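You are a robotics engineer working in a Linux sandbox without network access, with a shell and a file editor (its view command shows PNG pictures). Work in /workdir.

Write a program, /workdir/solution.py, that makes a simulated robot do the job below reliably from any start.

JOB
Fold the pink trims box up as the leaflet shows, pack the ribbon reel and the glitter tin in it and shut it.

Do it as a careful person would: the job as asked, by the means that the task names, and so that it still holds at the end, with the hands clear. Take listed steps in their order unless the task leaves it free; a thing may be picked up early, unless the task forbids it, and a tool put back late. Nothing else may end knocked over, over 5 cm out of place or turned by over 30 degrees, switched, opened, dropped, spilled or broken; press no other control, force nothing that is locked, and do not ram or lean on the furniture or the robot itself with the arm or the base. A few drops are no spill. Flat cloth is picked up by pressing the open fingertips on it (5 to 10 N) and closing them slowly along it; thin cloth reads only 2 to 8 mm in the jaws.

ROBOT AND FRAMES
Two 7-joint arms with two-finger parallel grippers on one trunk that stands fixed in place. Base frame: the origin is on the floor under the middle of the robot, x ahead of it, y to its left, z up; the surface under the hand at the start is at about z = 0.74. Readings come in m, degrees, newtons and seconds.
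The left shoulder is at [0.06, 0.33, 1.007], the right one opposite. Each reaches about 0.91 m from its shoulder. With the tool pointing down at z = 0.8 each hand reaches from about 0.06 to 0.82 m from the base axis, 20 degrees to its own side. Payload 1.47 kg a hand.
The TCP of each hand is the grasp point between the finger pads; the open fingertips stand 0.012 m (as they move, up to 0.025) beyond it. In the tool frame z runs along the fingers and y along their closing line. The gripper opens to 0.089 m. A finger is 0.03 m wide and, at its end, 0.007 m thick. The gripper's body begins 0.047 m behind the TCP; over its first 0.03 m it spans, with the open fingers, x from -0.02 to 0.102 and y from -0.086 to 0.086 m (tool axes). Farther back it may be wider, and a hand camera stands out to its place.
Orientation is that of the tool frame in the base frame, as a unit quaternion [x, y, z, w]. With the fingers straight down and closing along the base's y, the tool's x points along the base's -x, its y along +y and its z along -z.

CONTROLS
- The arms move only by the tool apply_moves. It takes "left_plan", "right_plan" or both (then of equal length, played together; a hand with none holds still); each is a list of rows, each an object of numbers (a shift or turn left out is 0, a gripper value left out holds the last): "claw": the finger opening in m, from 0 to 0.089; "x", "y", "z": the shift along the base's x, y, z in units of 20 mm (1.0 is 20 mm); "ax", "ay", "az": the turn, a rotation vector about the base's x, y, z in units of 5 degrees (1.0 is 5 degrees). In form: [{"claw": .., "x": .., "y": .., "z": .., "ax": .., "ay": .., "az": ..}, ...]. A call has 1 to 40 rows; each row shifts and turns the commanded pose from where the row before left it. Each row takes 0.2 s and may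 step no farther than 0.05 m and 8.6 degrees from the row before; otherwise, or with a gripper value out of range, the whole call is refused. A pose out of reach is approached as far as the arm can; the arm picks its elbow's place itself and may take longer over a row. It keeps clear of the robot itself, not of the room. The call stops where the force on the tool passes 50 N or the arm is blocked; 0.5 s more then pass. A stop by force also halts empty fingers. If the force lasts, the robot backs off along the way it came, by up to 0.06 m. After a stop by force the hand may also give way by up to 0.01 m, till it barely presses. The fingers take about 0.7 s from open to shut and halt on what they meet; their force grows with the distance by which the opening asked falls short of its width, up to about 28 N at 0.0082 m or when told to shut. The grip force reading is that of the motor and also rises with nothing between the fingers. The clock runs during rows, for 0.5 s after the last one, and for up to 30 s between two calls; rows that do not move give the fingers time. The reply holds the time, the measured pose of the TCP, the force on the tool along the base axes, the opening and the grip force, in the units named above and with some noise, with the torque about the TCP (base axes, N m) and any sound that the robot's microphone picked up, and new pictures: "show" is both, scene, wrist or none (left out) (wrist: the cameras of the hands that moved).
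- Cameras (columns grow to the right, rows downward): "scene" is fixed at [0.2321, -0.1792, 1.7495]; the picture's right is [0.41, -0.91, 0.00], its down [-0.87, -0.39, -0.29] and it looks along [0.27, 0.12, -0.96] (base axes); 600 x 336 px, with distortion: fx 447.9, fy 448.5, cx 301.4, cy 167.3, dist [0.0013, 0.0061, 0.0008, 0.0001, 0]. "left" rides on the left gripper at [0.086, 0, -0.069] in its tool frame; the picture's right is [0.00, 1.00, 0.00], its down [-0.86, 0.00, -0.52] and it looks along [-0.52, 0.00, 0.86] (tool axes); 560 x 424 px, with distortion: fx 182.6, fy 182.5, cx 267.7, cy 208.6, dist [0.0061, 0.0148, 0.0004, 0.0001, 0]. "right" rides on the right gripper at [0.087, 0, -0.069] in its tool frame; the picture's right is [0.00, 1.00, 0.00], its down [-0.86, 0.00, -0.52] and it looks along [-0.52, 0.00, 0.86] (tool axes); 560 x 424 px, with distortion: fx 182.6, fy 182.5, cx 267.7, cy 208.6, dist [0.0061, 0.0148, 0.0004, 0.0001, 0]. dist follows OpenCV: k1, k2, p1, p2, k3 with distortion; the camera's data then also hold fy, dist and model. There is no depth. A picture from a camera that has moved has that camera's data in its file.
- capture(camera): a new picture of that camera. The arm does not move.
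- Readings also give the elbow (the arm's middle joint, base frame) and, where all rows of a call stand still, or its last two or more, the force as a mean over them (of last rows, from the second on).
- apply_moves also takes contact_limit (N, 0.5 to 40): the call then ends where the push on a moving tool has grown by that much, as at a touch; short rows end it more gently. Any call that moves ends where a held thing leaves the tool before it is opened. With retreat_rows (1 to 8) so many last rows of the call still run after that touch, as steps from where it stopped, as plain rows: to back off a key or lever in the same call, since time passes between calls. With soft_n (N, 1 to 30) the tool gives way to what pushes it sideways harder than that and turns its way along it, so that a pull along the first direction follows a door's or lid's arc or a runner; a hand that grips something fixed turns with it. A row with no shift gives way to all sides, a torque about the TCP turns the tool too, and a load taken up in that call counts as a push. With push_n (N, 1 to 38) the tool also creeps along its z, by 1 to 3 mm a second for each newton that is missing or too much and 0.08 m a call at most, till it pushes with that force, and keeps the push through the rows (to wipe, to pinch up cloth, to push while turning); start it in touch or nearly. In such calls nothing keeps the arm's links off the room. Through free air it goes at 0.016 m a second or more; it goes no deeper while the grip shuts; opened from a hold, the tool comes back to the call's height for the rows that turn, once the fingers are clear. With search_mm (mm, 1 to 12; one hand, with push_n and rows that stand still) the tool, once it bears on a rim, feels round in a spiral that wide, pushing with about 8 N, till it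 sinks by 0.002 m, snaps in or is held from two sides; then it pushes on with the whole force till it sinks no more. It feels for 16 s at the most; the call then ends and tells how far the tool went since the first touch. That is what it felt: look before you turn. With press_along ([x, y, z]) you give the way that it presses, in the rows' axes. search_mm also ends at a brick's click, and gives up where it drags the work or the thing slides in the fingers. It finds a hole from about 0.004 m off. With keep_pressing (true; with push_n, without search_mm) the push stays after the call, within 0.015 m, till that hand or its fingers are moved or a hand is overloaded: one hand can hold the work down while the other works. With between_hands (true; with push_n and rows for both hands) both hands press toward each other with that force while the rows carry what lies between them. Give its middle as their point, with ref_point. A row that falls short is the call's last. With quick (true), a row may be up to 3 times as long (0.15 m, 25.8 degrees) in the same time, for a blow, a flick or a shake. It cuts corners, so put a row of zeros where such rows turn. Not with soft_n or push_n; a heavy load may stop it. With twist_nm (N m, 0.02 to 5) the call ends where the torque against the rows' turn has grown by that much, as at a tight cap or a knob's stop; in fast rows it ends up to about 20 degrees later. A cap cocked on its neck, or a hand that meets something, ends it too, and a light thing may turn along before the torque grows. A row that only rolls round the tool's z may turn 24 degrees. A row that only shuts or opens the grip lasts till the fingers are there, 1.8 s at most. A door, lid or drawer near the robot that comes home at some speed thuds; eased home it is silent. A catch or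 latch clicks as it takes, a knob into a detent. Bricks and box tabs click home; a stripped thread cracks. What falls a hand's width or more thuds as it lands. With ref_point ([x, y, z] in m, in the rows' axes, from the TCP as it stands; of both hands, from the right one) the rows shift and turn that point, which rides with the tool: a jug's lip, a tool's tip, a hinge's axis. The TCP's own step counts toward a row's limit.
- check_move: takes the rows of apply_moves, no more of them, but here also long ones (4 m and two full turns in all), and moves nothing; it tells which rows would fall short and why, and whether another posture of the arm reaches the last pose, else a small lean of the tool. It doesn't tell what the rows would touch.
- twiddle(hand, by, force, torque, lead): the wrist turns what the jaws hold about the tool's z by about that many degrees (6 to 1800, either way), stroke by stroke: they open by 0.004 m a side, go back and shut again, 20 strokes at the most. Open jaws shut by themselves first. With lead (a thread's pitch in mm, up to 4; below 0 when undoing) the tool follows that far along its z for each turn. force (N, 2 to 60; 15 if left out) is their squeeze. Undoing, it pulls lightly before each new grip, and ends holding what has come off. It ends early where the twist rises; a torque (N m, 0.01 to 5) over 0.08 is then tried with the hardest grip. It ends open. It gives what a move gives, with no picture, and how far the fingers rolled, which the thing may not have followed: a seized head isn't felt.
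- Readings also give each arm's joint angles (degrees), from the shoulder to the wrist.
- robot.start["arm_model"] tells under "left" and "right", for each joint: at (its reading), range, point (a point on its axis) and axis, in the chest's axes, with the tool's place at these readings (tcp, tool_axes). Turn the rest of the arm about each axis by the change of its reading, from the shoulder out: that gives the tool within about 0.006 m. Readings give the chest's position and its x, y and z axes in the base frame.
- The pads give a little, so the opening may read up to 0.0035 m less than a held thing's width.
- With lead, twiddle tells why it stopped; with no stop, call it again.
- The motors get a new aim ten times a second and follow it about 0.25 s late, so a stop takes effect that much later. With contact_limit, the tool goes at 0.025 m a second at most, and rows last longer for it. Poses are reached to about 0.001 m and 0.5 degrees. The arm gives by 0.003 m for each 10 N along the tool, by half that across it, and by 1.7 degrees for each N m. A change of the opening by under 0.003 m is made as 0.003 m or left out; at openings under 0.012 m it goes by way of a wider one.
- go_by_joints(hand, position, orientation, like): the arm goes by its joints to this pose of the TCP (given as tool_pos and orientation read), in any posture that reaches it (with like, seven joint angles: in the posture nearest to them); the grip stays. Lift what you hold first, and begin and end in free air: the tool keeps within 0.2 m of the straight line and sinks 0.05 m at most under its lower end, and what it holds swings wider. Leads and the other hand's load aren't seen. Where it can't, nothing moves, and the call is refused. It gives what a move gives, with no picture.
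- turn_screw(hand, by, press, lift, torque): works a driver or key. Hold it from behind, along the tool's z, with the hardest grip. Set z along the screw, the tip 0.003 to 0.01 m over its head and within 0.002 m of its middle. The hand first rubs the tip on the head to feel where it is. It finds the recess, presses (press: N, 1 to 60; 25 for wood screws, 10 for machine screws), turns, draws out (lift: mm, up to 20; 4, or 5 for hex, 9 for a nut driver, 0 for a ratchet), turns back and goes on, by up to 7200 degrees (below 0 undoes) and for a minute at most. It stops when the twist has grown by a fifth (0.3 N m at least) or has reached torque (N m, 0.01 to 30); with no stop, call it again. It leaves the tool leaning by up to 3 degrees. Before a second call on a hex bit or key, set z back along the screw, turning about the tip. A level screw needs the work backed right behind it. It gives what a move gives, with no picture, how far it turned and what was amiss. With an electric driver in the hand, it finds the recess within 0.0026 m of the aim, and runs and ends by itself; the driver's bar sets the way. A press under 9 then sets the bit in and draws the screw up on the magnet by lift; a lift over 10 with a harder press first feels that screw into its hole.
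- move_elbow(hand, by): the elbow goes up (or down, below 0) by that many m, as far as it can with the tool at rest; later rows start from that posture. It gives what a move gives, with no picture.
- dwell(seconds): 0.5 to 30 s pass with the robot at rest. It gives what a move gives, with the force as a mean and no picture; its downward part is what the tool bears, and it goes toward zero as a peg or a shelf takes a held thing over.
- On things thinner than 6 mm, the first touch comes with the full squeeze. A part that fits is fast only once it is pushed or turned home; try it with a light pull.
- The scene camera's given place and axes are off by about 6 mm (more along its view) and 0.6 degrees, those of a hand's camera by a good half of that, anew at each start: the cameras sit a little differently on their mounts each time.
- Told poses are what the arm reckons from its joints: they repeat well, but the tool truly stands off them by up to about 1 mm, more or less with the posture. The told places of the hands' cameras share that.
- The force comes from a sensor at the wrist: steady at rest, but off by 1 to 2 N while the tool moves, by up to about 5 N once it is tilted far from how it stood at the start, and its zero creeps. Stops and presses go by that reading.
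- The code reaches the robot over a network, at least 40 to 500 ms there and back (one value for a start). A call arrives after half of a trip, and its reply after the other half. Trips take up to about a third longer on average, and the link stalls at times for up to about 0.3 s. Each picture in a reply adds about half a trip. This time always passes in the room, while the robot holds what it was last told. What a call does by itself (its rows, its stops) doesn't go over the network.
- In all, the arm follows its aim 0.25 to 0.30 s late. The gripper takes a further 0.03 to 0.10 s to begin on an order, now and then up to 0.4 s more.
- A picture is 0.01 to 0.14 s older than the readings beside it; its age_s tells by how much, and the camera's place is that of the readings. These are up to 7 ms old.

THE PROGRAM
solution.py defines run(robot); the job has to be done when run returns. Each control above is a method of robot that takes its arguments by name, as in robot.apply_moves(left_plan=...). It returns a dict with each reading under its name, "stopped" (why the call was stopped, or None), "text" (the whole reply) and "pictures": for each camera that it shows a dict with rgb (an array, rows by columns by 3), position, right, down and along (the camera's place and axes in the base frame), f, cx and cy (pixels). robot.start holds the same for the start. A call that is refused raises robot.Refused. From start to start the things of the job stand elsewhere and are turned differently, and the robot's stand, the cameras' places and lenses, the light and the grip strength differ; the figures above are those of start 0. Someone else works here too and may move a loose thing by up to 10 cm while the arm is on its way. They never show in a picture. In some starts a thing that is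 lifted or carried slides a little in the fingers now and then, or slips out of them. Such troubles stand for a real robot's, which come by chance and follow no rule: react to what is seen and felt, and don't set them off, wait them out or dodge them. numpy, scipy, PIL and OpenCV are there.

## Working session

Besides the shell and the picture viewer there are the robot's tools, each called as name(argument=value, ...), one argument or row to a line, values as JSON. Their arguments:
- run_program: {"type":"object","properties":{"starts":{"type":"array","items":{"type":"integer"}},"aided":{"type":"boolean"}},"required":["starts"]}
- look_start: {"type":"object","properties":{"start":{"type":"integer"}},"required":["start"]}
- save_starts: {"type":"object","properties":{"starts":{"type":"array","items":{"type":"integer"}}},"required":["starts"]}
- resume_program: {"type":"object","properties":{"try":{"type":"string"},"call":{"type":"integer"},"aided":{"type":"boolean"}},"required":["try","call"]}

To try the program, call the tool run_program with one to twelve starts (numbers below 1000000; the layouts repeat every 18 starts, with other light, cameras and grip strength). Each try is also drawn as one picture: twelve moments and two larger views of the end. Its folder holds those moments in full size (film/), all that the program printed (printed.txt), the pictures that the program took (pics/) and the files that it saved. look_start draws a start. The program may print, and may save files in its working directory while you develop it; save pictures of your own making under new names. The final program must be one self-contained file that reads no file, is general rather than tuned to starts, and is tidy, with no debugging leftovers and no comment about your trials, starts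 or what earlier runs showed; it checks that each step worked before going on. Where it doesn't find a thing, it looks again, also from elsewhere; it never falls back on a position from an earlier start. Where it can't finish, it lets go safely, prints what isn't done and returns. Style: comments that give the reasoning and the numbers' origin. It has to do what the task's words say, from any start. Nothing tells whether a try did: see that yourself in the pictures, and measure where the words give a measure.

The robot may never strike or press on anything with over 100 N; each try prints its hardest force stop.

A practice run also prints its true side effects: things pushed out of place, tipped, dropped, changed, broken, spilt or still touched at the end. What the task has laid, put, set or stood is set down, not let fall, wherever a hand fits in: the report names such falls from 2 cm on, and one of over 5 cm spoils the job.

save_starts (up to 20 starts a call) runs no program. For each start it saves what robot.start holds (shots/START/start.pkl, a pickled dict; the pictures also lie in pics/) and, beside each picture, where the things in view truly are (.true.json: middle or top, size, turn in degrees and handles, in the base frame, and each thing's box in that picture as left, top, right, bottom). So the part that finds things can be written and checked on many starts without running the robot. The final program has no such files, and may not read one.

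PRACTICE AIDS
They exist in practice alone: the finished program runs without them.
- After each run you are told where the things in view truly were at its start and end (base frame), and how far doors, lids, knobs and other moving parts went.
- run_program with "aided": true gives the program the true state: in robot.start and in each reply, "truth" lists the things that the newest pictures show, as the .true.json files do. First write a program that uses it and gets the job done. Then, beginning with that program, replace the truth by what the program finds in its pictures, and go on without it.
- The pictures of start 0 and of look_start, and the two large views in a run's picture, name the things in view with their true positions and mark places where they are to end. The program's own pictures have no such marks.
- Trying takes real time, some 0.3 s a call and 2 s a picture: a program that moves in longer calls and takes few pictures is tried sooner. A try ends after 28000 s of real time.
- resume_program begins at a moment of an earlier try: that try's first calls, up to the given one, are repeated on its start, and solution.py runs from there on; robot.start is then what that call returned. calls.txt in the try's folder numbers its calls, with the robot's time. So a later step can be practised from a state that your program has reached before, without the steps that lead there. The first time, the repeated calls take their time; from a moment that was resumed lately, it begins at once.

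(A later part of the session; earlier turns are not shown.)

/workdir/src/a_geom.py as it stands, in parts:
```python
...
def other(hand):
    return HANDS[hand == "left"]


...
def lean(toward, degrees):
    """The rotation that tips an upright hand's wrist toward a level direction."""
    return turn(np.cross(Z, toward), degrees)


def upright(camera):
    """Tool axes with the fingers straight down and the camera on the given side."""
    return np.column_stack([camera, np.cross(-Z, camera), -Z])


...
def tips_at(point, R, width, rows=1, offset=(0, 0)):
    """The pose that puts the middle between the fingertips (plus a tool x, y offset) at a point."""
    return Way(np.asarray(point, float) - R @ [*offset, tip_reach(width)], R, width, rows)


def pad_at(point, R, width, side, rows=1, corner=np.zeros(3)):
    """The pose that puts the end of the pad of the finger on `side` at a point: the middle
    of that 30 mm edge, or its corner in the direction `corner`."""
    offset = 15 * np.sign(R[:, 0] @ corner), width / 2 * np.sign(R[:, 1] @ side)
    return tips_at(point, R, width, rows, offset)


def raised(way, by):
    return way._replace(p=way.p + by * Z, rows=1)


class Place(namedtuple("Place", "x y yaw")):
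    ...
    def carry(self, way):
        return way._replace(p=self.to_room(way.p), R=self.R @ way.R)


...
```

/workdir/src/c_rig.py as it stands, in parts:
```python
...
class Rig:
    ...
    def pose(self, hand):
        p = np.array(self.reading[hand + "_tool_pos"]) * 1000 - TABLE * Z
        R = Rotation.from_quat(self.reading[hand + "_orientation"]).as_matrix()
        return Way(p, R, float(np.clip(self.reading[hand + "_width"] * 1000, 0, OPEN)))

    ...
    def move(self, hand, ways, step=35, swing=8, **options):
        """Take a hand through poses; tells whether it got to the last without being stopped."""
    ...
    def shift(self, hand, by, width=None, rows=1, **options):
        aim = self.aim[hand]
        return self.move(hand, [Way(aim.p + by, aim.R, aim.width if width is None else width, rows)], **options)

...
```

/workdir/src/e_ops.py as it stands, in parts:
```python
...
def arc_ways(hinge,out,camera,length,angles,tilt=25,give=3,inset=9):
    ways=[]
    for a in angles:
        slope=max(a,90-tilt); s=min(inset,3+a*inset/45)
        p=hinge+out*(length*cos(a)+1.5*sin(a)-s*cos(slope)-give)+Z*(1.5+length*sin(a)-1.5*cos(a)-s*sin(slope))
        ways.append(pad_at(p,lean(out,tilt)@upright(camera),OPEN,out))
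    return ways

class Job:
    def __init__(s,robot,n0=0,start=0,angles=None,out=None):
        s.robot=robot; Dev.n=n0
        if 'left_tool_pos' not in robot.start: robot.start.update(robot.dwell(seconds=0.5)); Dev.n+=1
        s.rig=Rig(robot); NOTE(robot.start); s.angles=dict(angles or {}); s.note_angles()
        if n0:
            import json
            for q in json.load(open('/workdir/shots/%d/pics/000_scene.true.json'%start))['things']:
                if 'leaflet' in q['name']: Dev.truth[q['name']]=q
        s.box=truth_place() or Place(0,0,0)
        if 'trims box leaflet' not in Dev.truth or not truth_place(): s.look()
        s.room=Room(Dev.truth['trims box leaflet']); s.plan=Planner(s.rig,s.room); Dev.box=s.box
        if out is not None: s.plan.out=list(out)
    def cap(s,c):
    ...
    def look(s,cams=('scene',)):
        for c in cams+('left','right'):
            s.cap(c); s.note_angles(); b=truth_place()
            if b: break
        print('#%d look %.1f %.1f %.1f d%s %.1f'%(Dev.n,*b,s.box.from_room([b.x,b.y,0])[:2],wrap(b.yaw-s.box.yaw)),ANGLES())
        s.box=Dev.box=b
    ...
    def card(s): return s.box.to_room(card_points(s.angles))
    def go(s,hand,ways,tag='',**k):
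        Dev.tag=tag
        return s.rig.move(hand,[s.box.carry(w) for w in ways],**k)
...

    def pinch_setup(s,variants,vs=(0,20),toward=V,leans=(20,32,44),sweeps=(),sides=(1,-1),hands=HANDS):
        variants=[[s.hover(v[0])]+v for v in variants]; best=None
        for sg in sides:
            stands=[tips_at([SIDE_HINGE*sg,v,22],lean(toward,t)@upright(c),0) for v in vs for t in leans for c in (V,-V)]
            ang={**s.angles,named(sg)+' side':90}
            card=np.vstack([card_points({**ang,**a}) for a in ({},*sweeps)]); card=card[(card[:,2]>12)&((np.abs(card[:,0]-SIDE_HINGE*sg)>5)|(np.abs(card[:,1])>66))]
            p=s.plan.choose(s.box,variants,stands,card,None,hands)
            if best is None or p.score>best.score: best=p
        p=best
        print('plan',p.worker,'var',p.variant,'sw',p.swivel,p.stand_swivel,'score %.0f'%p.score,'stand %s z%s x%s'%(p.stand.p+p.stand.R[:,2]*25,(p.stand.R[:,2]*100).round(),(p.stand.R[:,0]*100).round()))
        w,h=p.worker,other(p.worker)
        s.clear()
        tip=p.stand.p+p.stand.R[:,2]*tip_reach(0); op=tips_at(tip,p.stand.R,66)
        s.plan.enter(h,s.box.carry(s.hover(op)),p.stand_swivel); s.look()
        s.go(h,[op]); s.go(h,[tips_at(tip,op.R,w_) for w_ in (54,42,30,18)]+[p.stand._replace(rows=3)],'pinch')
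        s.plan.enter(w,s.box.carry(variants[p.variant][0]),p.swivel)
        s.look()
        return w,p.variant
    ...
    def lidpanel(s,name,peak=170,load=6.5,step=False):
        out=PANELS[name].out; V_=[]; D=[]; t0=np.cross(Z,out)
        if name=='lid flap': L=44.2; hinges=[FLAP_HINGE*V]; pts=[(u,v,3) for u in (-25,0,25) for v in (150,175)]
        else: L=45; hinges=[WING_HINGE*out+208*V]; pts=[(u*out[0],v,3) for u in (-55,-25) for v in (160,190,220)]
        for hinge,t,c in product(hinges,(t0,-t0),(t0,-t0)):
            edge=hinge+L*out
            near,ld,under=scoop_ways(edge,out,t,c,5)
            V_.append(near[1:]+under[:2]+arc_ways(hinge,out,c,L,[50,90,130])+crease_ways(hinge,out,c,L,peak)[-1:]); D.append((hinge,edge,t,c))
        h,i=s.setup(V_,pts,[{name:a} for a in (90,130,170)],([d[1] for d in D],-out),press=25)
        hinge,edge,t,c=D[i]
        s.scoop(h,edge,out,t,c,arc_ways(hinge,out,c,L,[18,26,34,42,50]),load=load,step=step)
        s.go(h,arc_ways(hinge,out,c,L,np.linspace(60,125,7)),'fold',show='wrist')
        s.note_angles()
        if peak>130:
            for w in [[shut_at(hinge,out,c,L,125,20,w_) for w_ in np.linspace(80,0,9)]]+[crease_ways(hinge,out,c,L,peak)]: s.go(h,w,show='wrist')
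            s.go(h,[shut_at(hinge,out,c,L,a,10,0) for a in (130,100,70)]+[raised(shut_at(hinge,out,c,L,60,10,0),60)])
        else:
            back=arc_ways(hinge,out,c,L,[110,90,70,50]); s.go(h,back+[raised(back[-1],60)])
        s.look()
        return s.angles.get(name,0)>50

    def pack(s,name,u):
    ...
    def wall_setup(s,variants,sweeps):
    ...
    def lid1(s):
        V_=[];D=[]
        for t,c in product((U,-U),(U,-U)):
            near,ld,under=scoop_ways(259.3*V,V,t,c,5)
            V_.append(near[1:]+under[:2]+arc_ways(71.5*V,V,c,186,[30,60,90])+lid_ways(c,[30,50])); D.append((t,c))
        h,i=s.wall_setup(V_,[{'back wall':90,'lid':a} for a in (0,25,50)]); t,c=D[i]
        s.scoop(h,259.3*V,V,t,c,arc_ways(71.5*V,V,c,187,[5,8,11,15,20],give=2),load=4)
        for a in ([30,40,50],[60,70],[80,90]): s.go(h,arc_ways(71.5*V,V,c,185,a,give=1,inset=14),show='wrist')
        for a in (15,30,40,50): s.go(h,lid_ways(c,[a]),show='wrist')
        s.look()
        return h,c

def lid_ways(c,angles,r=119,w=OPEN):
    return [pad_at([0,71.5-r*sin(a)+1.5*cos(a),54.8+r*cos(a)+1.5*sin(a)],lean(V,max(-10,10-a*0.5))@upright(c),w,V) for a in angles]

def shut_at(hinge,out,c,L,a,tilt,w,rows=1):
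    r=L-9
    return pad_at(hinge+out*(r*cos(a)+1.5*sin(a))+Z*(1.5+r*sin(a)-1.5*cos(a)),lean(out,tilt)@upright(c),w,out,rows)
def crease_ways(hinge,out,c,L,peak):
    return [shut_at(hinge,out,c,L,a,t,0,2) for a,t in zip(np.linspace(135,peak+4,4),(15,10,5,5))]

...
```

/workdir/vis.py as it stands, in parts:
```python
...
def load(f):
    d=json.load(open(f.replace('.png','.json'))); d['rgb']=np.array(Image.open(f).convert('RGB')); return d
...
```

resume_program(
  try="046_start0",
  call=258,
  aided=true,
)

```text
start 0: the program ran to its end; ended at 578 s after 38 calls; force stops 0; side effects: trims box front is still touched; trims box inner is still touched; trims box lid is still touched; trims box right dust is still touched; trims box right side is still touched; picture: runs/047_start0/film.png
truly, at the start (base frame, m): pink trims box middle [0.537, -0.191, 0.741], turned 168.0 degrees; ribbon reel middle [0.443, 0.145, 0.755], turned -130.0 degrees; pink trims box inside top [0.536, -0.193, 0.743], turned 168.0 degrees; glitter tin middle [0.512, 0.087, 0.754], turned -130.0 degrees; pink trims box left lid wing middle [0.6, -0.404, 0.741], turned to 0.0 degrees (shut 90.0, open 0.0); pink trims box lid middle [0.496, -0.378, 0.741], turned to 0.0 degrees (shut 90.0, open 0.0); pink trims box back wall middle [0.516, -0.287, 0.741], turned to -0.0 degrees (shut 90.0, open 0.0); pink trims box left back ear middle [0.631, -0.312, 0.741], turned to 0.0 degrees (shut 90.0, open 0.0); pink trims box lid flap middle [0.477, -0.465, 0.741], turned to 0.0 degrees (shut 90.0, open 0.0); pink trims box right lid wing middle [0.391, -0.359, 0.741], turned to 0.0 degrees (shut 90.0, open 0.0); pink trims box left side middle [0.652, -0.217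, 0.741], turned to -0.0 degrees (shut 90.0, open 0.0); ribbon board middle [0.477, 0.116, 0.743], turned -130.0 degrees; pink trims box right back ear middle [0.4, -0.262, 0.741], turned to 0.0 degrees (shut 90.0, open 0.0); pink trims box right side middle [0.421, -0.166, 0.741], turned to -0.0 degrees (shut 90.0, open 0.0); trims box leaflet middle [0.807, -0.179, 0.873], turned -92.0 degrees; pink trims box right front ear middle [0.442, -0.071, 0.741], turned to -0.0 degrees (shut 90.0, open 0.0)
truly, at the end (base frame, m): pink trims box middle [0.443, -0.083, 0.743], turned -177.0 degrees; ribbon reel middle [0.41, -0.09, 0.754], turned -128.0 degrees; pink trims box inside top [0.443, -0.085, 0.744], turned -177.0 degrees; glitter tin middle [0.481, -0.086, 0.753], turned -129.0 degrees; pink trims box lid flap middle [0.441, -0.052, 0.886], turned to 89.6 degrees (shut 90.0, open 0.0); pink trims box inner wall middle [0.44, -0.018, 0.769], turned to 99.3 degrees (shut 90.0, open 0.0); pink trims box front wall middle [0.44, -0.011, 0.768], turned to 90.2 degrees (shut 90.0, open 0.0); pink trims box wall top middle [0.44, -0.014, 0.795], turned to 81.2 degrees (shut 90.0, open 0.0); pink trims box right side middle [0.351, -0.087, 0.77], turned to 88.6 degrees (shut 90.0, open 0.0); pink trims box lid middle [0.444, -0.111, 0.849], turned to 38.0 degrees (shut 90.0, open 0.0); pink trims box right lid wing middle [0.354, -0.098, 0.839], turned to 81.9 degrees (shut 90.0, open 0.0); pink trims box left lid wing middle [0.532, -0.09, 0.839], turned to 83.7 degrees (shut 90.0, open 0.0); pink trims box left front ear middle [0.502, -0.012, 0.769], turned to 89.8 degrees (shut 90.0, open 0.0); pink trims box right back ear middle [0.383, -0.154, 0.772], turned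 to 89.8 degrees (shut 90.0, open 0.0); pink trims box back wall middle [0.446, -0.154, 0.771], turned to 90.2 degrees (shut 90.0, open 0.0); pink trims box left side middle [0.535, -0.079, 0.77], turned to 88.8 degrees (shut 90.0, open 0.0)
truly, parts that move: pink trims box left lid wing turns from 90 (shut) to 0 (open) degrees: 0 at the start, 0 to 171.6 on the way, 83.7 at the end; pink trims box lid turns from 90 (shut) to 0 (open) degrees: 0 at the start, 0 to 38 on the way, 38 at the end; pink trims box back wall turns from 90 (shut) to 0 (open) degrees: -0 at the start, -0.1 to 90.5 on the way, 90.2 at the end; pink trims box left back ear turns from 90 (shut) to 0 (open) degrees: 0 at the start, 0 to 84.9 on the way, 84.9 at the end; pink trims box lid flap turns from 90 (shut) to 0 (open) degrees: 0 at the start, 0 to 172 on the way, 89.6 at the end; pink trims box right lid wing turns from 90 (shut) to 0 (open) degrees: 0 at the start, 0 to 162.3 on the way, 81.9 at the end; pink trims box left side turns from 90 (shut) to 0 (open) degrees: -0 at the start, -0 to 88.8 on the way, 88.8 at the end; pink trims box right back ear turns from 90 (shut) to 0 (open) degrees: 0 at the start, 0 to 90.1 on the way, 89.8 at the end
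 0.3 -0.4  0.3] F[-0.5  0.2 -0.5] w52
#267 set l tip[36.   2.   5.8] e[ 0.2 -0.   2.5] F[-0.3  0.5 -0.1] w52 :: stopped in row 1 (left hand): TOUCH
#269 up l tip[ 35.4   2.  103.2] e[-0.5  0.1  0.5] F[-0.5  0.4  0.1] w64 FW=90 IW=98 LBE=85 LLW=84 LS=89 RBE=87 RFE=90 RLW=83 RS=89 WT=81
pack left 35.0 1
#273 grip l tip[ -61.  -177.5    9.1] e[-0.2  0.5  0. ] F[-0.3  0.3 -0.2] w48
#274 carry l tip[-35.8   1.8  12.4] e[ 0.3 -0.2 -0.1] F[-0.4  0.1 -0.9] w48
#275 set l tip[-36.2   2.    5.9] e[-0.1  0.   2.4] F[-0.4  0.2  0.1] w48 :: stopped in row 1 (left hand): TOUCH
#277 up l tip[-35.8   1.7 102.2] e[ 0.2 -0.3 -0.5] F[-0.2  0.  -1. ] w60 FW=90 IW=98 LBE=85 LFE=90 LLW=84 LS=89 RBE=87 RFE=90 RS=89 WT=81
plan right var 3 sw 0 0 score 13 stand [ 54.6 -68.   23.5] z[-69.   0. -72.] x[ 72.   0. -69.]
#281 look 451.2 -89.3 -179.8 d[ 1.1 -2.1] -0.2 FW=90 IW=98 LBE=85 LFE=90 LS=89 RBE=87 RFE=90 RLW=83 RS=89 WT=81
#282 pinch l tip[ 55.2 -68.3  23.6] e[ 0.  -0.2 -0.3] F[ 0.3  0.1 -0.5] w10
#285 look 438.3 -90.4 -179.8 d[12.9  1. ] 0.0 FW=90 IW=99 LFE=90 LLW=84 LS=89 LF=90 RBE=87 RFE=90 RLW=83 RS=89 WT=81
#287 load r tip[ -4.3 215.2   9.3] e[-0.5  2.2  0.7] F[0.2 5.2 2.4] w89
#288 scoop r tip[  0.6 203.3  76. ] e[ 0.6  0.8 -0.6] F[-0.2  2.  -0.5] w89 BW=12 FW=90 IW=99 LFE=90 LLW=84 lid=10 LF=90 RBE=87 RFE=90 RLW=83 RS=89 WT=81
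#289  r tip[  0.6 144.7 148.4] e[0.6 0.4 0. ] F[ 0.5  0.8 -0.1] w89 BW=40 FW=90 IW=99 LBE=85 LFE=90 LLW=84 lid=14 LF=90 RBE=87 RLW=83 RS=89 WT=81
#290  r tip[  0.6  90.2 180.9] e[0.6 0.1 0.5] F[ 0.7  0.5 -0.6] w89 BW=62 FW=90 IW=99 LFE=90 LLW=84 LS=89 lid=12 LF=90 RBE=87 RLW=83 RS=89 WT=81 tilt1
#291  r tip[  0.   31.8 191.5] e[0.  0.1 0.1] F[ 0.   0.7 -0.3] w89 BW=83 FW=90 IW=99 LFE=90 LLW=84 LS=89 lid=10 LF=90 RBE=89 RLW=83 RS=89 WT=81
#292  r tip[  0.3  -1.8 172. ] e[ 0.2  0.6 -0.1] F[0.3 1.1 0.5] w89 BW=90 FW=90 IW=99 LFE=90 LLW=84 LS=89 lid=14 LF=90 RBE=90 RLW=83 RS=89 WT=81
#293  r tip[ -1.3 -29.9 155.5] e[-1.4  1.3  0.8] F[-0.6  1.2  0.5] w89 BW=90 FW=90 IW=99 LFE=90 LLW=84 LS=89 lid=29 LF=90 RBE=90 RLW=83 RS=89 WT=81
#294  r tip[ -0.6 -46.1 140.5] e[-0.6  1.5  1.2] F[-0.2  3.5  3.5] w89 BW=90 FW=90 IW=99 LFE=90 LLW=84 LS=89 lid=37 LF=90 RBE=90 RLW=83 RS=89 WT=81
#295  r tip[ -4.8 -54.4 139.2] e[-4.7  7.6 14.4] F[ 2.6 18.9 29.6] w89 BW=90 FW=90 IW=99 LFE=90 LLW=84 LS=89 lid=38 LF=90 RBE=90 RLW=82 RS=89 WT=81 tilt1
#296 look 442.8 -83.2 -177.5 d[-4.6 -7.2] 2.2 BW=90 FW=90 IW=99 LFE=90 LLW=84 LS=89 lid=38 LF=90 RBE=90 RLW=82 RS=89 WT=81 tilt1
```

View /workdir/runs/047_start0/film.png

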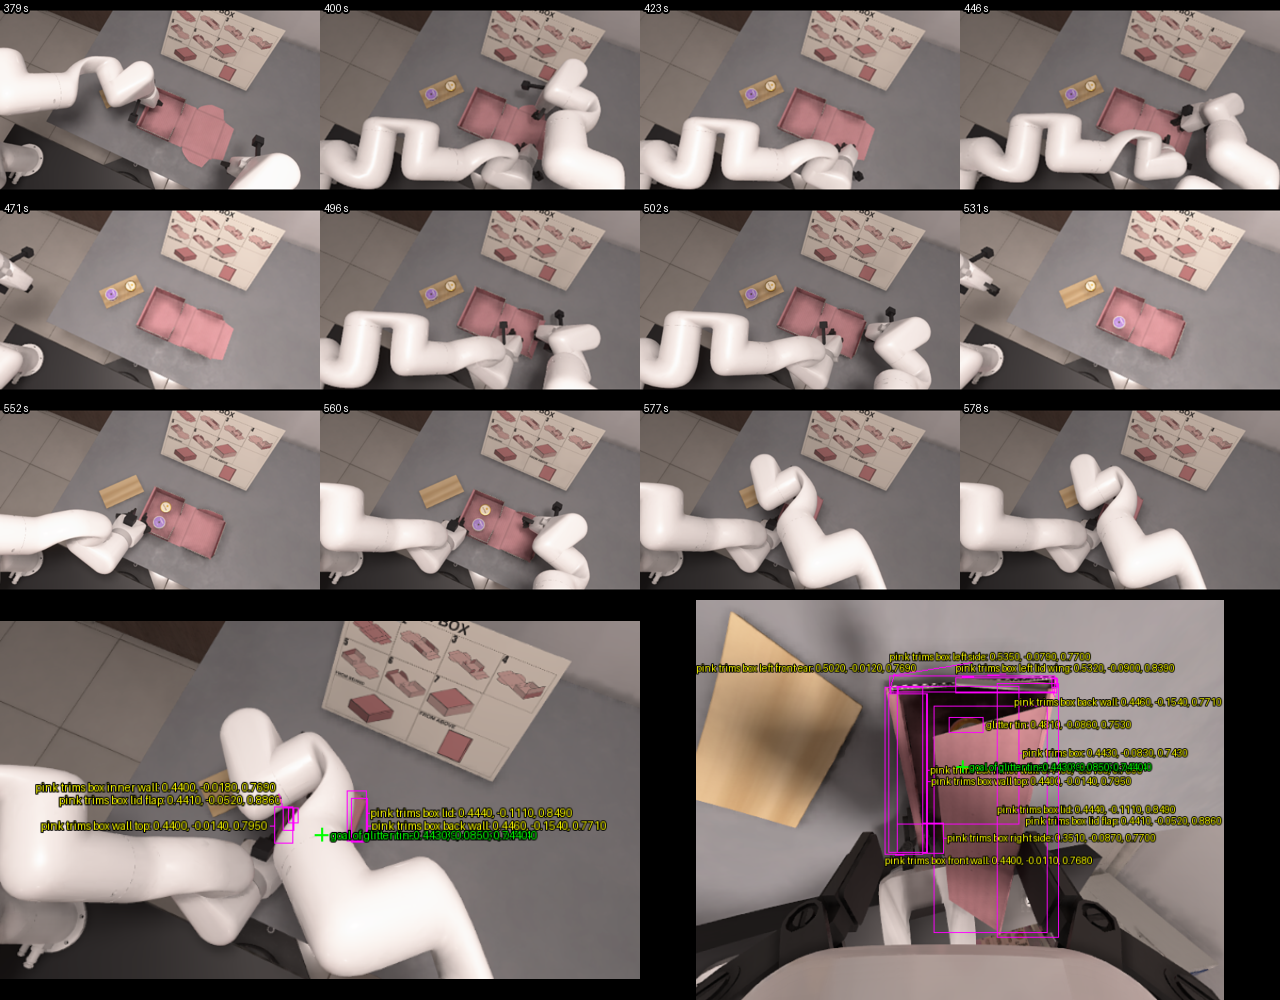

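```bash
cd /workdir; ls runs/047_start0/pics | tail -24 | tr '\n' ' '; tail -40 runs/047_start0/calls.txt | tr '\n' ';'
```

```text
337_left.json 337_left.png 341_scene.json 341_scene.png 345_scene.json 345_scene.png 348_right.json 348_right.png 349_right.json 349_right.png 350_right.json 350_right.png 351_right.json 351_right.png 352_right.json 352_right.png 353_right.json 353_right.png 354_right.json 354_right.png 355_right.json 355_right.png 356_scene.json 356_scene.png 257 501.7 s apply_moves;258 502.1 s capture;259 503.5 s apply_moves;260 506.0 s go_by_joints;261 508.3 s apply_moves;262 512.1 s go_by_joints;263 513.7 s apply_moves;264 516.6 s go_by_joints;265 520.5 s apply_moves;266 524.1 s apply_moves;267 525.6 s apply_moves;268 526.8 s apply_moves;269 528.4 s apply_moves;270 531.3 s go_by_joints;271 532.5 s apply_moves;272 534.9 s go_by_joints;273 537.8 s apply_moves;274 541.3 s apply_moves;275 542.7 s apply_moves;276 543.9 s apply_moves;277 545.4 s apply_moves;278 548.4 s go_by_joints;279 549.6 s apply_moves;280 552.1 s go_by_joints;281 552.4 s capture;282 555.1 s apply_moves;283 557.9 s apply_moves;284 559.9 s go_by_joints;285 560.2 s capture;286 562.4 s apply_moves;287 563.8 s apply_moves;288 567.2 s apply_moves;289 569.0 s apply_moves;290 570.3 s apply_moves;291 571.7 s apply_moves;292 573.3 s apply_moves;293 574.5 s apply_moves;294 575.7 s apply_moves;295 576.9 s apply_moves;296 577.4 s capture;
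```

```bash
cd /workdir; cat > solution.py <<'E'
import sys,os,json; sys.path.insert(0,'/workdir/src')
from e_ops import *
def run(robot):
    j=Job(robot,219,out=('left','right'),angles={'left front ear':90,'right front ear':90,'front wall':90,'wall top':81})
    h='right'; out=-U; hinge=WING_HINGE*out+208*V; R=j.box.R.T@j.rig.pose(h).R; c=V*np.sign(R[1,0])
    for dw,dz in ((0,-8),(15,-8),(0,-12)):
        j.rig.move(h,[j.box.carry(shut_at(hinge,out,c,45,174,5,0,2))])
        for k in range(2):
            j.rig.shift(h,dz/2*Z,0,rows=3,show='wrist',contact_limit=20)
        if dw: robot.dwell(seconds=dw)
        j.go(h,[shut_at(hinge,out,c,45,a,10,0,2) for a in (150,130,110,100,90,70)],show='wrist')
        robot.dwell(seconds=5); j.look()
        j.go(h,[shut_at(hinge,out,c,45,a,10,0,1) for a in (90,110,130,150)])
E
```

```text
(no output)
```

resume_program(
  try="046_start0",
  call=219,
  aided=true,
)

```text
start 0: the program ran to its end; ended at 479 s after 22 calls; force stops 0; side effects: trims box lid is still touched; trims box left dust is still touched; picture: runs/048_start0/film.png
truly, at the start (base frame, m): pink trims box middle [0.537, -0.191, 0.741], turned 168.0 degrees; ribbon reel middle [0.443, 0.145, 0.755], turned -130.0 degrees; pink trims box inside top [0.536, -0.193, 0.743], turned 168.0 degrees; glitter tin middle [0.512, 0.087, 0.754], turned -130.0 degrees; pink trims box left lid wing middle [0.6, -0.404, 0.741], turned to 0.0 degrees (shut 90.0, open 0.0); pink trims box lid middle [0.496, -0.378, 0.741], turned to 0.0 degrees (shut 90.0, open 0.0); pink trims box back wall middle [0.516, -0.287, 0.741], turned to -0.0 degrees (shut 90.0, open 0.0); pink trims box left back ear middle [0.631, -0.312, 0.741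], turned to 0.0 degrees (shut 90.0, open 0.0); pink trims box lid flap middle [0.477, -0.465, 0.741], turned to 0.0 degrees (shut 90.0, open 0.0); pink trims box right lid wing middle [0.391, -0.359, 0.741], turned to 0.0 degrees (shut 90.0, open 0.0); pink trims box left side middle [0.652, -0.217, 0.741], turned to -0.0 degrees (shut 90.0, open 0.0); ribbon board middle [0.477, 0.116, 0.743], turned -130.0 degrees; pink trims box right back ear middle [0.4, -0.262, 0.741], turned to 0.0 degrees (shut 90.0, open 0.0); pink trims box right side middle [0.421, -0.166, 0.741], turned to -0.0 degrees (shut 90.0, open 0.0); trims box leaflet middle [0.807, -0.179, 0.873], turned -92.0 degrees; pink trims box right front ear middle [0.442, -0.071, 0.741], turned to -0.0 degrees (shut 90.0, open 0.0)
truly, at the end (base frame, m): pink trims box middle [0.45, -0.095, 0.742], turned -179.0 degrees; ribbon reel middle [0.443, 0.145, 0.755], turned -130.0 degrees; pink trims box inside top [0.45, -0.097, 0.743], turned -179.0 degrees; glitter tin middle [0.512, 0.087, 0.754], turned -130.0 degrees; pink trims box left lid wing middle [0.522, -0.289, 0.751], turned to 151.6 degrees (shut 90.0, open 0.0); pink trims box right lid wing middle [0.346, -0.291, 0.742], turned to 1.3 degrees (shut 90.0, open 0.0); pink trims box lid middle [0.453, -0.287, 0.741], turned to 0.0 degrees (shut 90.0, open 0.0); pink trims box lid flap middle [0.454, -0.375, 0.742], turned to 0.4 degrees (shut 90.0, open 0.0); pink trims box back wall middle [0.451, -0.194, 0.742], turned to -0.1 degrees (shut 90.0, open 0.0); pink trims box left back ear middle [0.514, -0.165, 0.769], turned to 84.7 degrees (shut 90.0, open 0.0); pink trims box right back ear middle [0.388, -0.166, 0.769], turned to 87.1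 degrees (shut 90.0, open 0.0); pink trims box left side middle [0.542, -0.094, 0.768], turned to 88.7 degrees (shut 90.0, open 0.0); pink trims box right side middle [0.358, -0.097, 0.768], turned to 88.7 degrees (shut 90.0, open 0.0); pink trims box inner wall middle [0.449, -0.031, 0.769], turned to 98.2 degrees (shut 90.0, open 0.0); pink trims box right front ear middle [0.386, -0.028, 0.769], turned to 89.6 degrees (shut 90.0, open 0.0); pink trims box wall top middle [0.449, -0.027, 0.795], turned to 80.9 degrees (shut 90.0, open 0.0)
truly, parts that move: pink trims box left lid wing turns from 90 (shut) to 0 (open) degrees: 0 at the start, 0 to 172 on the way, 151.6 at the end; pink trims box lid turns from 90 (shut) to 0 (open) degrees: 0 at the start, 0 to 0 on the way, 0 at the end; pink trims box back wall turns from 90 (shut) to 0 (open) degrees: -0 at the start, -0.1 to -0 on the way, -0.1 at the end; pink trims box left back ear turns from 90 (shut) to 0 (open) degrees: 0 at the start, 0 to 84.8 on the way, 84.7 at the end; pink trims box lid flap turns from 90 (shut) to 0 (open) degrees: 0 at the start, 0 to 0.4 on the way, 0.4 at the end; pink trims box right lid wing turns from 90 (shut) to 0 (open) degrees: 0 at the start, 0 to 1.4 on the way, 1.3 at the end; pink trims box left side turns from 90 (shut) to 0 (open) degrees: -0 at the start, -0 to 88.8 on the way, 88.7 at the end; pink trims box right back ear turns from 90 (shut) to 0 (open) degrees: 0 at the start, 0 to 87.2 on the way, 87.1 at the end
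#221  r tip[-52.2 208.3   7.9] e[-0.9  0.2  5.2] F[ 2.8  0.4 10.8] w0 IW=98 LBE=85 LLW=172 LS=89 RBE=87 RFE=90 RLW=1 RS=89 WT=81
#222  r tip[-52.6 208.2   7.7] e[-1.3  0.1  9. ] F[ 6.4  0.7 19.7] w0 IW=98 LBE=85 LLW=172 LS=89 RBE=87 RFE=90 RLW=1 RS=89 WT=81
#223  r tip[-100.5  207.8   34.9] e[ 0.4 -0.2  0.1] F[ 0.1 -0.5  0.3] w0 IW=98 LBE=85 LLW=100 LS=89 RBE=87 RFE=90 RLW=1 RS=89
#224 look 449.7 -95.3 -179.2 d[0.1 0.1] 0.1 IW=98 LBE=85 LLW=100 LS=89 RBE=87 RFE=90 RLW=1 RS=89
#227  r tip[-51.5 208.1   7.9] e[-0.2  0.2  5.2] F[ 2.8  0.4 11. ] w0 IW=98 LBE=85 LLW=172 LS=89 RBE=87 RFE=90 RLW=1 RS=89 WT=81
#228  r tip[-51.7 208.    7.7] e[-0.4  0.1  9. ] F[ 6.9  0.4 20. ] w0 IW=98 LBE=85 LLW=172 LS=89 RBE=87 RFE=90 RLW=1 RS=89 WT=81
#229  r tip[-101.1  208.    35.1] e[-0.3 -0.1  0.3] F[-0.3 -0.7  0.3] w0 IW=98 LBE=85 LLW=104 LS=89 RBE=87 RFE=90 RLW=1 RS=89
#230 look 449.8 -95.3 -179.0 d[-0.1  0. ] 0.2 IW=98 LBE=85 LLW=104 LS=89 RBE=87 RFE=90 RLW=1 RS=89
#233  r tip[-52.7 208.    7.8] e[-1.4  0.1  7.1] F[ 3.9 -0.6 14.2] w0 IW=98 LBE=85 LLW=172 LS=89 RBE=87 RFE=90 RLW=1 RS=89 WT=81
#234  r tip[-53.4 208.    7.4] e[-2.1  0.  12.7] F[ 8.5 -0.  26.3] w0 IW=98 LBE=85 LLW=172 LS=89 RBE=87 RFE=90 RLW=1 RS=89 WT=81
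#235  r tip[-100.8  208.1   35.1] e[-0.1  0.1  0.3] F[ 0.2 -0.4  0.2] w0 IW=98 LBE=85 LLW=104 LS=89 RBE=87 RFE=90 RLW=1 RS=89
#236 look 449.8 -95.3 -179.0 d[0. 0.] 0.0 IW=98 LBE=85 LLW=104 LS=89 RBE=87 RFE=90 RLW=1 RS=89
```

```bash
cd /workdir
python3 - <<'E'
s=open('src/e_ops.py').read()
old=s[s.index("            for w in [[shut_at(hinge,out,c,L,125"):s.index("        else:\n            back=arc_ways(hinge,out,c,L,[110")]
new='''            s.go(h,[shut_at(hinge,out,c,L,125,20,w_) for w_ in np.linspace(80,0,9)])
            W=crease_ways(hinge,out,c,L,peak); s.go(h,W); s.go(h,[raised(W[-1],-3)._replace(rows=20)],show='wrist')
            s.go(h,[shut_at(hinge,out,c,L,a,10,0,2) for a in (150,130,110,100,90)]+[raised(shut_at(hinge,out,c,L,80,10,0),60)])
'''
s=s.replace(old,new)
s=s.replace("        h,i=s.wall_setup(V_,[{'back wall':90,'lid':a} for a in (0,25,50)]); t,c=D[i]",
"        h,i=s.pinch_setup(V_,vs=(-18,),toward=-V,leans=(44,),sweeps=[{'back wall':90,'lid':a} for a in (0,25,40)],z=32,width=36); t,c=D[i]")
s=s.replace("sides=(1,-1),hands=HANDS):","sides=(1,-1),hands=HANDS,z=22,width=66):").replace("tips_at([SIDE_HINGE*sg,v,22]","tips_at([SIDE_HINGE*sg,v,z]").replace("op=tips_at(tip,p.stand.R,66)","op=tips_at(tip,p.stand.R,width)").replace("for w_ in (54,42,30,18)]","for w_ in np.linspace(width,8,6)[1:-1]]")
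s=s.replace("card=card[(card[:,2]>12)&((np.abs(card[:,0]-SIDE_HINGE*sg)>5)|(np.abs(card[:,1])>66))]","card=card[(card[:,2]>(12 if z<30 else 70))&((np.abs(card[:,0]-SIDE_HINGE*sg)>5)|(np.abs(card[:,1])>66))]")
s=s.replace("""        s.look()
        return h,c
""","""        o=other(h); s.rig.shift(o,0,24); s.rig.shift(o,-70*s.rig.pose(o).R[:,2])
        s.look()
        for a in (60,68,76,84,90):
            if not s.go(h,lid_ways(c,[a]),show='wrist',contact_limit=8): break
        return h,c
""")
open('src/e_ops.py','w').write(s)
E
cat > solution.py <<'E'
import sys,os,json; sys.path.insert(0,'/workdir/src')
from e_ops import *
def run(robot):
    j=Job(robot,203,out=('right','left'),angles={'left front ear':90,'right front ear':90})
    for q in json.load(open('/workdir/shots/0/pics/000_scene.true.json'))['things']:
        if q['name'] in('ribbon reel','glitter tin'): Dev.truth[q['name']]=q
    if not j.lidpanel('left lid wing'): return
    if not j.lidpanel('right lid wing'): return
    if not j.lidpanel('lid flap',load=7): return
    j.pack('ribbon reel',36); j.pack('glitter tin',-36)
    j.lid1()
E
```

```text
(no output)
```

resume_program(
  try="045_start0",
  call=203,
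  aided=true,
)

```text
start 0: the program ran to its end; ended at 603 s after 101 calls; force stops 0; side effects: trims box lid is still touched; trims box flap is still touched; picture: runs/049_start0/film.png
truly, at the start (base frame, m): pink trims box middle [0.537, -0.191, 0.741], turned 168.0 degrees; ribbon reel middle [0.443, 0.145, 0.755], turned -130.0 degrees; pink trims box inside top [0.536, -0.193, 0.743], turned 168.0 degrees; glitter tin middle [0.512, 0.087, 0.754], turned -130.0 degrees; pink trims box left lid wing middle [0.6, -0.404, 0.741], turned to 0.0 degrees (shut 90.0, open 0.0); pink trims box lid middle [0.496, -0.378, 0.741], turned to 0.0 degrees (shut 90.0, open 0.0); pink trims box back wall middle [0.516, -0.287, 0.741], turned to -0.0 degrees (shut 90.0, open 0.0); pink trims box left back ear middle [0.631, -0.312, 0.741], turned to 0.0 degrees (shut 90.0, open 0.0); pink trims box lid flap middle [0.477, -0.465, 0.741], turned to 0.0 degrees (shut 90.0, open 0.0); pink trims box right lid wing middle [0.391, -0.359, 0.741], turned to 0.0 degrees (shut 90.0, open 0.0); pink trims box left side middle [0.652, -0.217, 0.741], turned to -0.0 degrees (shut 90.0, open 0.0); ribbon board middle [0.477, 0.116, 0.743], turned -130.0 degrees; pink trims box right back ear middle [0.4, -0.262, 0.741], turned to 0.0 degrees (shut 90.0, open 0.0); pink trims box right side middle [0.421, -0.166, 0.741], turned to -0.0 degrees (shut 90.0, open 0.0); trims box leaflet middle [0.807, -0.179, 0.873], turned -92.0 degrees; pink trims box right front ear middle [0.442, -0.071, 0.741], turned to -0.0 degrees (shut 90.0, open 0.0)
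truly, at the end (base frame, m): pink trims box middle [0.456, -0.083, 0.741], turned -177.0 degrees; ribbon reel middle [0.42, -0.089, 0.752], turned -128.0 degrees; pink trims box inside top [0.456, -0.084, 0.743], turned -177.0 degrees; glitter tin middle [0.492, -0.084, 0.751], turned -129.0 degrees; pink trims box lid flap middle [0.453, -0.024, 0.817], turned to 97.2 degrees (shut 90.0, open 0.0); pink trims box wall top middle [0.452, -0.014, 0.795], turned to 81.3 degrees (shut 90.0, open 0.0); pink trims box front wall middle [0.452, -0.011, 0.768], turned to 89.5 degrees (shut 90.0, open 0.0); pink trims box inner wall middle [0.452, -0.018, 0.769], turned to 97.8 degrees (shut 90.0, open 0.0); pink trims box right lid wing middle [0.373, -0.086, 0.799], turned to 100.3 degrees (shut 90.0, open 0.0); pink trims box lid middle [0.457, -0.091, 0.817], turned to 70.1 degrees (shut 90.0, open 0.0); pink trims box left front ear middle [0.515, -0.011, 0.769], turned to 89.6 degrees (shut 90.0, open 0.0); pink trims box right side middle [0.365, -0.088, 0.768], turned to 89.9 degrees (shut 90.0, open 0.0); pink trims box left lid wing middle [0.544, -0.076, 0.799], turned to 87.3 degrees (shut 90.0, open 0.0); pink trims box left side middle [0.548, -0.077, 0.768], turned to 88.7 degrees (shut 90.0, open 0.0); ribbon board middle [0.477, 0.116, 0.743], turned -130.0 degrees; pink trims box right back ear middle [0.398, -0.154, 0.768], turned to 90.0 degrees (shut 90.0, open 0.0)
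truly, parts that move: pink trims box left lid wing turns from 90 (shut) to 0 (open) degrees: 0 at the start, 0 to 172 on the way, 87.3 at the end; pink trims box lid turns from 90 (shut) to 0 (open) degrees: 0 at the start, 0 to 70.1 on the way, 70.1 at the end; pink trims box back wall turns from 90 (shut) to 0 (open) degrees: -0 at the start, -0.1 to 90.5 on the way, 90.5 at the end; pink trims box left back ear turns from 90 (shut) to 0 (open) degrees: 0 at the start, 0 to 89.1 on the way, 89.1 at the end; pink trims box lid flap turns from 90 (shut) to 0 (open) degrees: 0 at the start, 0 to 172 on the way, 97.2 at the end; pink trims box right lid wing turns from 90 (shut) to 0 (open) degrees: 0 at the start, 0 to 172 on the way, 100.3 at the end; pink trims box left side turns from 90 (shut) to 0 (open) degrees: -0 at the start, -0 to 88.8 on the way, 88.7 at the end; pink trims box right back ear turns from 90 (shut) to 0 (open) degrees: 0 at the start, 0 to 90 on the way, 90 at the end
ip[-35.6   1.8   5.8] e[ 0.3 -0.2  2.3] F[-0.3  0.2  0.1] w48 :: stopped in row 1 (left hand): TOUCH
#279 up l tip[-36.3   2.2 103.5] e[-0.2  0.2  0.7] F[-0.2  0.3 -0.2] w60 FW=90 IW=98 LBE=85 LFE=90 LLW=87 LS=89 RBE=87 RFE=90 RS=89 WT=81
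plan right var 3 sw -35 0 score 25 stand [ 91.5 -17.6  31.5] z[  0.  69. -72.] x[  0. -72. -69.]
#283 look 449.7 -90.2 -178.8 d[ 1.5 -2.3] -0.5 FW=90 IW=98 LBE=85 LFE=90 LS=89 RBE=87 RFE=90 RLW=100 RS=89 WT=81
#285 pinch l tip[ 91.3 -18.1  32.8] e[-0.3 -0.3  0.9] F[-1.   0.8  2.7] w3
#288 look 449.1 -89.5 -178.9 d[ 0.5 -0.7] -0.1 FW=90 IW=98 LFE=90 LLW=87 LF=99 RBE=87 RFE=90 RLW=100 RS=90 WT=81
#290 load r tip[ -4.9 215.5   9.8] e[-1.3  2.4  1.1] F[-0.5  5.4  2.5] w89
#291 scoop r tip[ -0.3 203.1  76. ] e[-0.3  0.7 -0.4] F[-0.1  2.7  0.2] w89 BW=12 FW=90 IW=98 LBE=85 LFE=90 LLW=87 lid=10 LF=99 RBE=87 RLW=100 RS=90 WT=81
#292  r tip[  0.3 144.4 148. ] e[ 0.2  0.  -0.4] F[ 0.6  1.1 -0.1] w89 BW=40 FW=90 IW=98 LBE=85 LFE=90 LLW=87 lid=13 LF=99 RBE=87 RLW=100 RS=90 WT=81
#293  r tip[  0.2  89.6 180.4] e[ 0.2 -0.6 -0. ] F[ 0.7  0.6 -0.1] w89 BW=62 FW=90 IW=98 LBE=87 LFE=90 LLW=87 lid=12 LF=99 RBE=88 RLW=100 RS=90 WT=81
#294  r tip[  0.1  31.4 190.6] e[-0.  -0.4 -0.6] F[0.8 0.7 0. ] w89 BW=83 FW=90 IW=98 LBE=89 LFE=90 LLW=87 lid=10 LF=99 RBE=89 RLW=100 RS=90 WT=81
#295  r tip[ -0.6  -1.5 171.8] e[-0.7  0.7 -0.3] F[0.4 1.7 0.1] w89 BW=90 FW=90 IW=98 LFE=90 LLW=87 LS=89 lid=14 LF=99 RBE=90 RLW=100 RS=90 WT=81
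#296  r tip[ -1.3 -29.9 154.7] e[-1.4  1.3 -0. ] F[-0.8  1.2  0.6] w89 BW=90 FW=90 IW=98 LFE=90 LLW=87 LS=89 lid=28 LF=99 RBE=90 RLW=100 RS=90 WT=81
#297  r tip[ -0.1 -48.2 138.8] e[-0.  -0.6 -0.2] F[0.1 0.4 0.6] w89 BW=90 FW=90 IW=98 LFE=90 LLW=87 LS=89 lid=39 LF=99 RBE=90 RLW=100 RS=90 WT=81
#298  r tip[ -0.2 -62.2 125. ] e[-0.2  0.2  0.4] F[0.3 0.1 1. ] w89 BW=90 FW=90 IW=98 LFE=90 LLW=87 LS=89 lid=49 LF=99 RBE=90 RLW=100 RS=90 WT=81
#301 look 448.7 -87.2 -178.8 d[ 0.4 -2.4] 0.1 BW=90 FW=90 IW=98 LFE=90 LLW=87 LS=89 lid=48 LF=99 RBE=90 RLW=100 RS=90 WT=81
#302  r tip[ -0.9 -74.6 108.8] e[-0.9  0.   1. ] F[-1.2  1.3  2.7] w89 BW=90 FW=90 IW=98 LFE=90 LLW=87 LS=89 lid=58 LF=99 RBE=90 RLW=100 RS=90 WT=81
#303  r tip[ -0.9 -82.1  94.9] e[-0.9 -0.1  1.9] F[-2.1  1.7  3.8] w89 FW=90 IW=98 LFE=90 LLW=87 LS=89 lid=65 LF=99 RBE=90 RLW=100 RS=90 WT=81
#304  r tip[ -1.3 -85.3  86.3] e[-1.2  2.2  9.1] F[-0.3 -0.1  2. ] w89 FW=90 IW=98 LFE=90 LLW=87 LS=89 lid=70 LF=97 RBE=90 RLW=100 RS=90 WT=81 :: stopped in row 1 (right hand): TOUCH
```

```bash
cd /workdir; python3 - <<'E'
s=open('src/e_ops.py').read()
add='''
def on_lid(a,r,d=-1.5):
    return np.array([0,71.5-r*sin(a)-d*cos(a),54.8+r*cos(a)-d*sin(a)])
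def tuck_way(c,a,flap=114,r=102,rows=2):
    P=on_lid(a,r); Q=on_lid(a,134.5+26*cos(flap),26*sin(flap)); d=P-Q
    return pad_at(P,lean(-V,np.degrees(np.arctan2(d[2],d[1])))@upright(c),np.linalg.norm(d),V,rows)
def press_way(c,a,tilt,w,r=108,rows=2):
    return pad_at(on_lid(a,r),lean(-V,tilt)@upright(c),w,V,rows)
def shut_at('''
s=s.replace('\ndef shut_at(',add,1)
open('src/e_ops.py','w').write(s)
E
cat > solution.py <<'E'
import sys,os,json; sys.path.insert(0,'/workdir/src')
from e_ops import *
def run(robot):
    j=Job(robot,301,out=('left','right'))
    h='right'; R=j.box.R.T@j.rig.pose(h).R; c=U*np.sign(R[0,0])
    j.go(h,[press_way(c,58,10,OPEN,102)],show='wrist')
    j.go(h,[press_way(c,64,15,w,102,1) for w in (80,70,60,50)],show='wrist')
    for a in (64,70,75): j.go(h,[tuck_way(c,a)],show='wrist')
    j.go(h,[press_way(c,76,12,w,102,1) for w in (45,55,65,75,89)],show='wrist')
    for a in (80,84,87,90,92,94): j.go(h,[press_way(c,a,25,OPEN,112)],show='wrist')
    robot.dwell(seconds=3)
    j.rig.shift(h,10*Z,rows=3,show='wrist'); j.rig.shift(h,20*Z,rows=3,show='wrist'); j.rig.shift(h,80*Z,rows=3,show='wrist')
E
```

```text
(no output)
```

resume_program(
  try="049_start0",
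  call=301,
  aided=true,
)

```text
start 0: the program ran to its end; ended at 627 s after 16 calls; force stops 1, the hardest at 51 N; side effects: trims box front is still touched; picture: runs/050_start0/film.png
truly, at the start (base frame, m): pink trims box middle [0.537, -0.191, 0.741], turned 168.0 degrees; ribbon reel middle [0.443, 0.145, 0.755], turned -130.0 degrees; pink trims box inside top [0.536, -0.193, 0.743], turned 168.0 degrees; glitter tin middle [0.512, 0.087, 0.754], turned -130.0 degrees; pink trims box left lid wing middle [0.6, -0.404, 0.741], turned to 0.0 degrees (shut 90.0, open 0.0); pink trims box lid middle [0.496, -0.378, 0.741], turned to 0.0 degrees (shut 90.0, open 0.0); pink trims box back wall middle [0.516, -0.287, 0.741], turned to -0.0 degrees (shut 90.0, open 0.0); pink trims box left back ear middle [0.631, -0.312, 0.741], turned to 0.0 degrees (shut 90.0, open 0.0); pink trims box lid flap middle [0.477, -0.465, 0.741], turned to 0.0 degrees (shut 90.0, open 0.0); pink trims box right lid wing middle [0.391, -0.359, 0.741], turned to 0.0 degrees (shut 90.0, open 0.0); pink trims box left side middle [0.652, -0.217, 0.741], turned to -0.0 degrees (shut 90.0, open 0.0); ribbon board middle [0.477, 0.116, 0.743], turned -130.0 degrees; pink trims box right back ear middle [0.4, -0.262, 0.741], turned to 0.0 degrees (shut 90.0, open 0.0); pink trims box right side middle [0.421, -0.166, 0.741], turned to -0.0 degrees (shut 90.0, open 0.0); trims box leaflet middle [0.807, -0.179, 0.873], turned -92.0 degrees; pink trims box right front ear middle [0.442, -0.071, 0.741], turned to -0.0 degrees (shut 90.0, open 0.0)
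truly, at the end (base frame, m): pink trims box middle [0.467, -0.07, 0.741], turned -176.0 degrees; ribbon reel middle [0.429, -0.076, 0.752], turned -126.0 degrees; pink trims box inside top [0.468, -0.072, 0.743], turned -176.0 degrees; glitter tin middle [0.504, -0.069, 0.751], turned -128.0 degrees; pink trims box right front ear middle [0.401, -0.006, 0.768], turned to 89.6 degrees (shut 90.0, open 0.0); pink trims box wall top middle [0.463, -0.002, 0.795], turned to 81.1 degrees (shut 90.0, open 0.0); pink trims box right side middle [0.376, -0.077, 0.768], turned to 89.8 degrees (shut 90.0, open 0.0); pink trims box front wall middle [0.462, 0.001, 0.768], turned to 89.5 degrees (shut 90.0, open 0.0); pink trims box inner wall middle [0.463, -0.006, 0.769], turned to 98.1 degrees (shut 90.0, open 0.0); pink trims box lid flap middle [0.471, -0.128, 0.904], turned to 98.6 degrees (shut 90.0, open 0.0); pink trims box left front ear middle [0.525, 0.002, 0.768], turned to 89.6 degrees (shut 90.0, open 0.0); pink trims box right lid wing middle [0.389, -0.149, 0.846], turned to 100.2 degrees (shut 90.0, open 0.0); pink trims box lid middle [0.474, -0.163, 0.847], turned to 52.1 degrees (shut 90.0, open 0.0); pink trims box right back ear middle [0.41, -0.144, 0.768], turned to 87.8 degrees (shut 90.0, open 0.0); pink trims box left side middle [0.559, -0.064, 0.768], turned to 89.2 degrees (shut 90.0, open 0.0); pink trims box left lid wing middle [0.56, -0.136, 0.846], turned to 88.0 degrees (shut 90.0, open 0.0)
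truly, parts that move: pink trims box left lid wing turns from 90 (shut) to 0 (open) degrees: 0 at the start, 0 to 172 on the way, 88 at the end; pink trims box lid turns from 90 (shut) to 0 (open) degrees: 0 at the start, 0 to 89.8 on the way, 52.1 at the end; pink trims box back wall turns from 90 (shut) to 0 (open) degrees: -0 at the start, -0.1 to 90.5 on the way, 90.5 at the end; pink trims box left back ear turns from 90 (shut) to 0 (open) degrees: 0 at the start, 0 to 89.1 on the way, 89.1 at the end; pink trims box lid flap turns from 90 (shut) to 0 (open) degrees: 0 at the start, 0 to 172 on the way, 98.6 at the end; pink trims box right lid wing turns from 90 (shut) to 0 (open) degrees: 0 at the start, 0 to 172 on the way, 100.2 at the end; pink trims box left side turns from 90 (shut) to 0 (open) degrees: -0 at the start, -0 to 89.2 on the way, 89.2 at the end; pink trims box right back ear turns from 90 (shut) to 0 (open) degrees: 0 at the start, 0 to 90 on the way, 87.8 at the end
 -0.4  2. ] w89 BW=90 FW=90 IW=98 LFE=90 LLW=87 LS=89 lid=57 LF=98 RFE=90 RLW=100 RS=90 WT=81
#303  r tip[  0.7 -43.4  94.7] e[0.6 0.2 0.3] F[ 0.2 -0.8  1.2] w50 BW=90 FW=90 IW=98 LFE=90 LLW=87 LS=89 lid=62 LF=98 RFE=90 RLW=100 RS=90 WT=81
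#304  r tip[  0.2 -34.8  94.7] e[ 0.3 -0.   0.4] F[ 0.5 -1.1  1.5] w32 BW=90 FW=90 IW=98 LFE=90 LLW=87 LS=89 lid=64 LF=120 RFE=90 RLW=100 RS=90 WT=81
#305  r tip[ -0.4 -38.2  83.4] e[-0.6  0.1  0.4] F[-0.3  0.   3.2] w34 BW=90 FW=90 IW=98 LFE=90 LLW=87 LS=89 lid=68 LF=120 RFE=90 RLW=100 RS=90 WT=81
#306  r tip[ -1.3 -39.8  77.1] e[-1.5  1.   4. ] F[-0.2  3.2  8.8] w34 BW=90 FW=90 IW=98 LFE=90 LLW=87 LS=89 lid=71 LF=119 RFE=90 RLW=100 RS=90 WT=81
#307  r tip[ -1.6 -67.4  75.6] e[-1.6  2.9  3.8] F[0.4 4.3 9.4] w89 BW=90 FW=90 IW=98 LFE=90 LLW=87 LS=89 lid=71 LF=99 RFE=90 RLW=100 RS=90 WT=81
#308  r tip[ -4.4 -74.3  66.5] e[-4.5  5.1 10. ] F[ 2.2 17.1 23. ] w89 FW=90 IW=98 LFE=90 LLW=87 LS=89 lid=73 LF=99 RFE=90 RLW=100 RS=90 WT=81
#309  r tip[ -4.8 -77.6  62.2] e[-4.9  3.1 13.3] F[ 3.8 16.4 29.4] w89 FW=90 IW=98 LFE=90 LLW=87 LS=89 lid=76 LF=99 RFE=90 RLW=100 RS=90 WT=81
#310  r tip[ -5.3 -78.5  59.1] e[-5.3  2.8 16. ] F[ 5.6 17.9 34.9] w89 FW=90 IW=98 LFE=90 LLW=88 LS=89 lid=78 LF=99 RFE=90 RLW=100 RS=90 WT=81
#311  r tip[ -5.9 -80.6  56. ] e[-5.9  0.9 18.9] F[ 5.5 18.7 40.6] w89 FW=90 IW=98 LFE=90 LLW=88 LS=89 lid=81 LF=99 RFE=90 RLW=100 RS=90 WT=81 tilt1
#312  r tip[ -4.4 -83.1  54. ] e[-4.5 -1.4 20.8] F[ 0.5 -0.7  1.7] w89 FW=90 IW=98 LFE=90 LLW=88 LS=89 lid=82 LF=99 RFE=90 RLW=100 RS=90 WT=81 :: stops so far: 1, the hardest at 51 N stopped in row 2 (right hand): the force on the tool passed its limit at 51 N (the readings are from after the stop) (hand on the other arm); the commanded pose is
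#313  r tip[ -5.5 -80.2  38.8] e[-5.6  0.7  9.3] F[-1.   6.  20.1] w89 FW=90 IW=98 LFE=90 LLW=88 LS=89 lid=89 LF=99 RFE=90 RLW=100 RS=90 WT=81 :: stops so far: 1, the hardest at 51 N
#314  r tip[ -5.5 -77.4  42.7] e[-5.6  3.4  3.2] F[-2.6  7.3 11.1] w89 FW=90 IW=98 LFE=90 LLW=88 LS=89 lid=89 LF=99 RFE=90 RLW=100 RS=90 WT=81 :: stops so far: 1, the hardest at 51 N
#315  r tip[ -3.  -76.7  58.4] e[-3.   4.  -1.2] F[-1.6  4.2  0.8] w89 FW=90 IW=98 LFE=90 LLW=88 LS=89 lid=81 LF=99 RFE=90 RLW=100 RS=90 WT=81 :: stops so far: 1, the hardest at 51 N
#316  r tip[ -1.8 -79.1 138.8] e[-1.8  1.4 -0.8] F[-0.2 -0.7 -0.2] w89 FW=90 IW=98 LFE=90 LLW=88 LS=89 lid=52 LF=99 RBE=88 RFE=90 RLW=100 RS=90 WT=81 :: stops so far: 1, the hardest at 51 N
```

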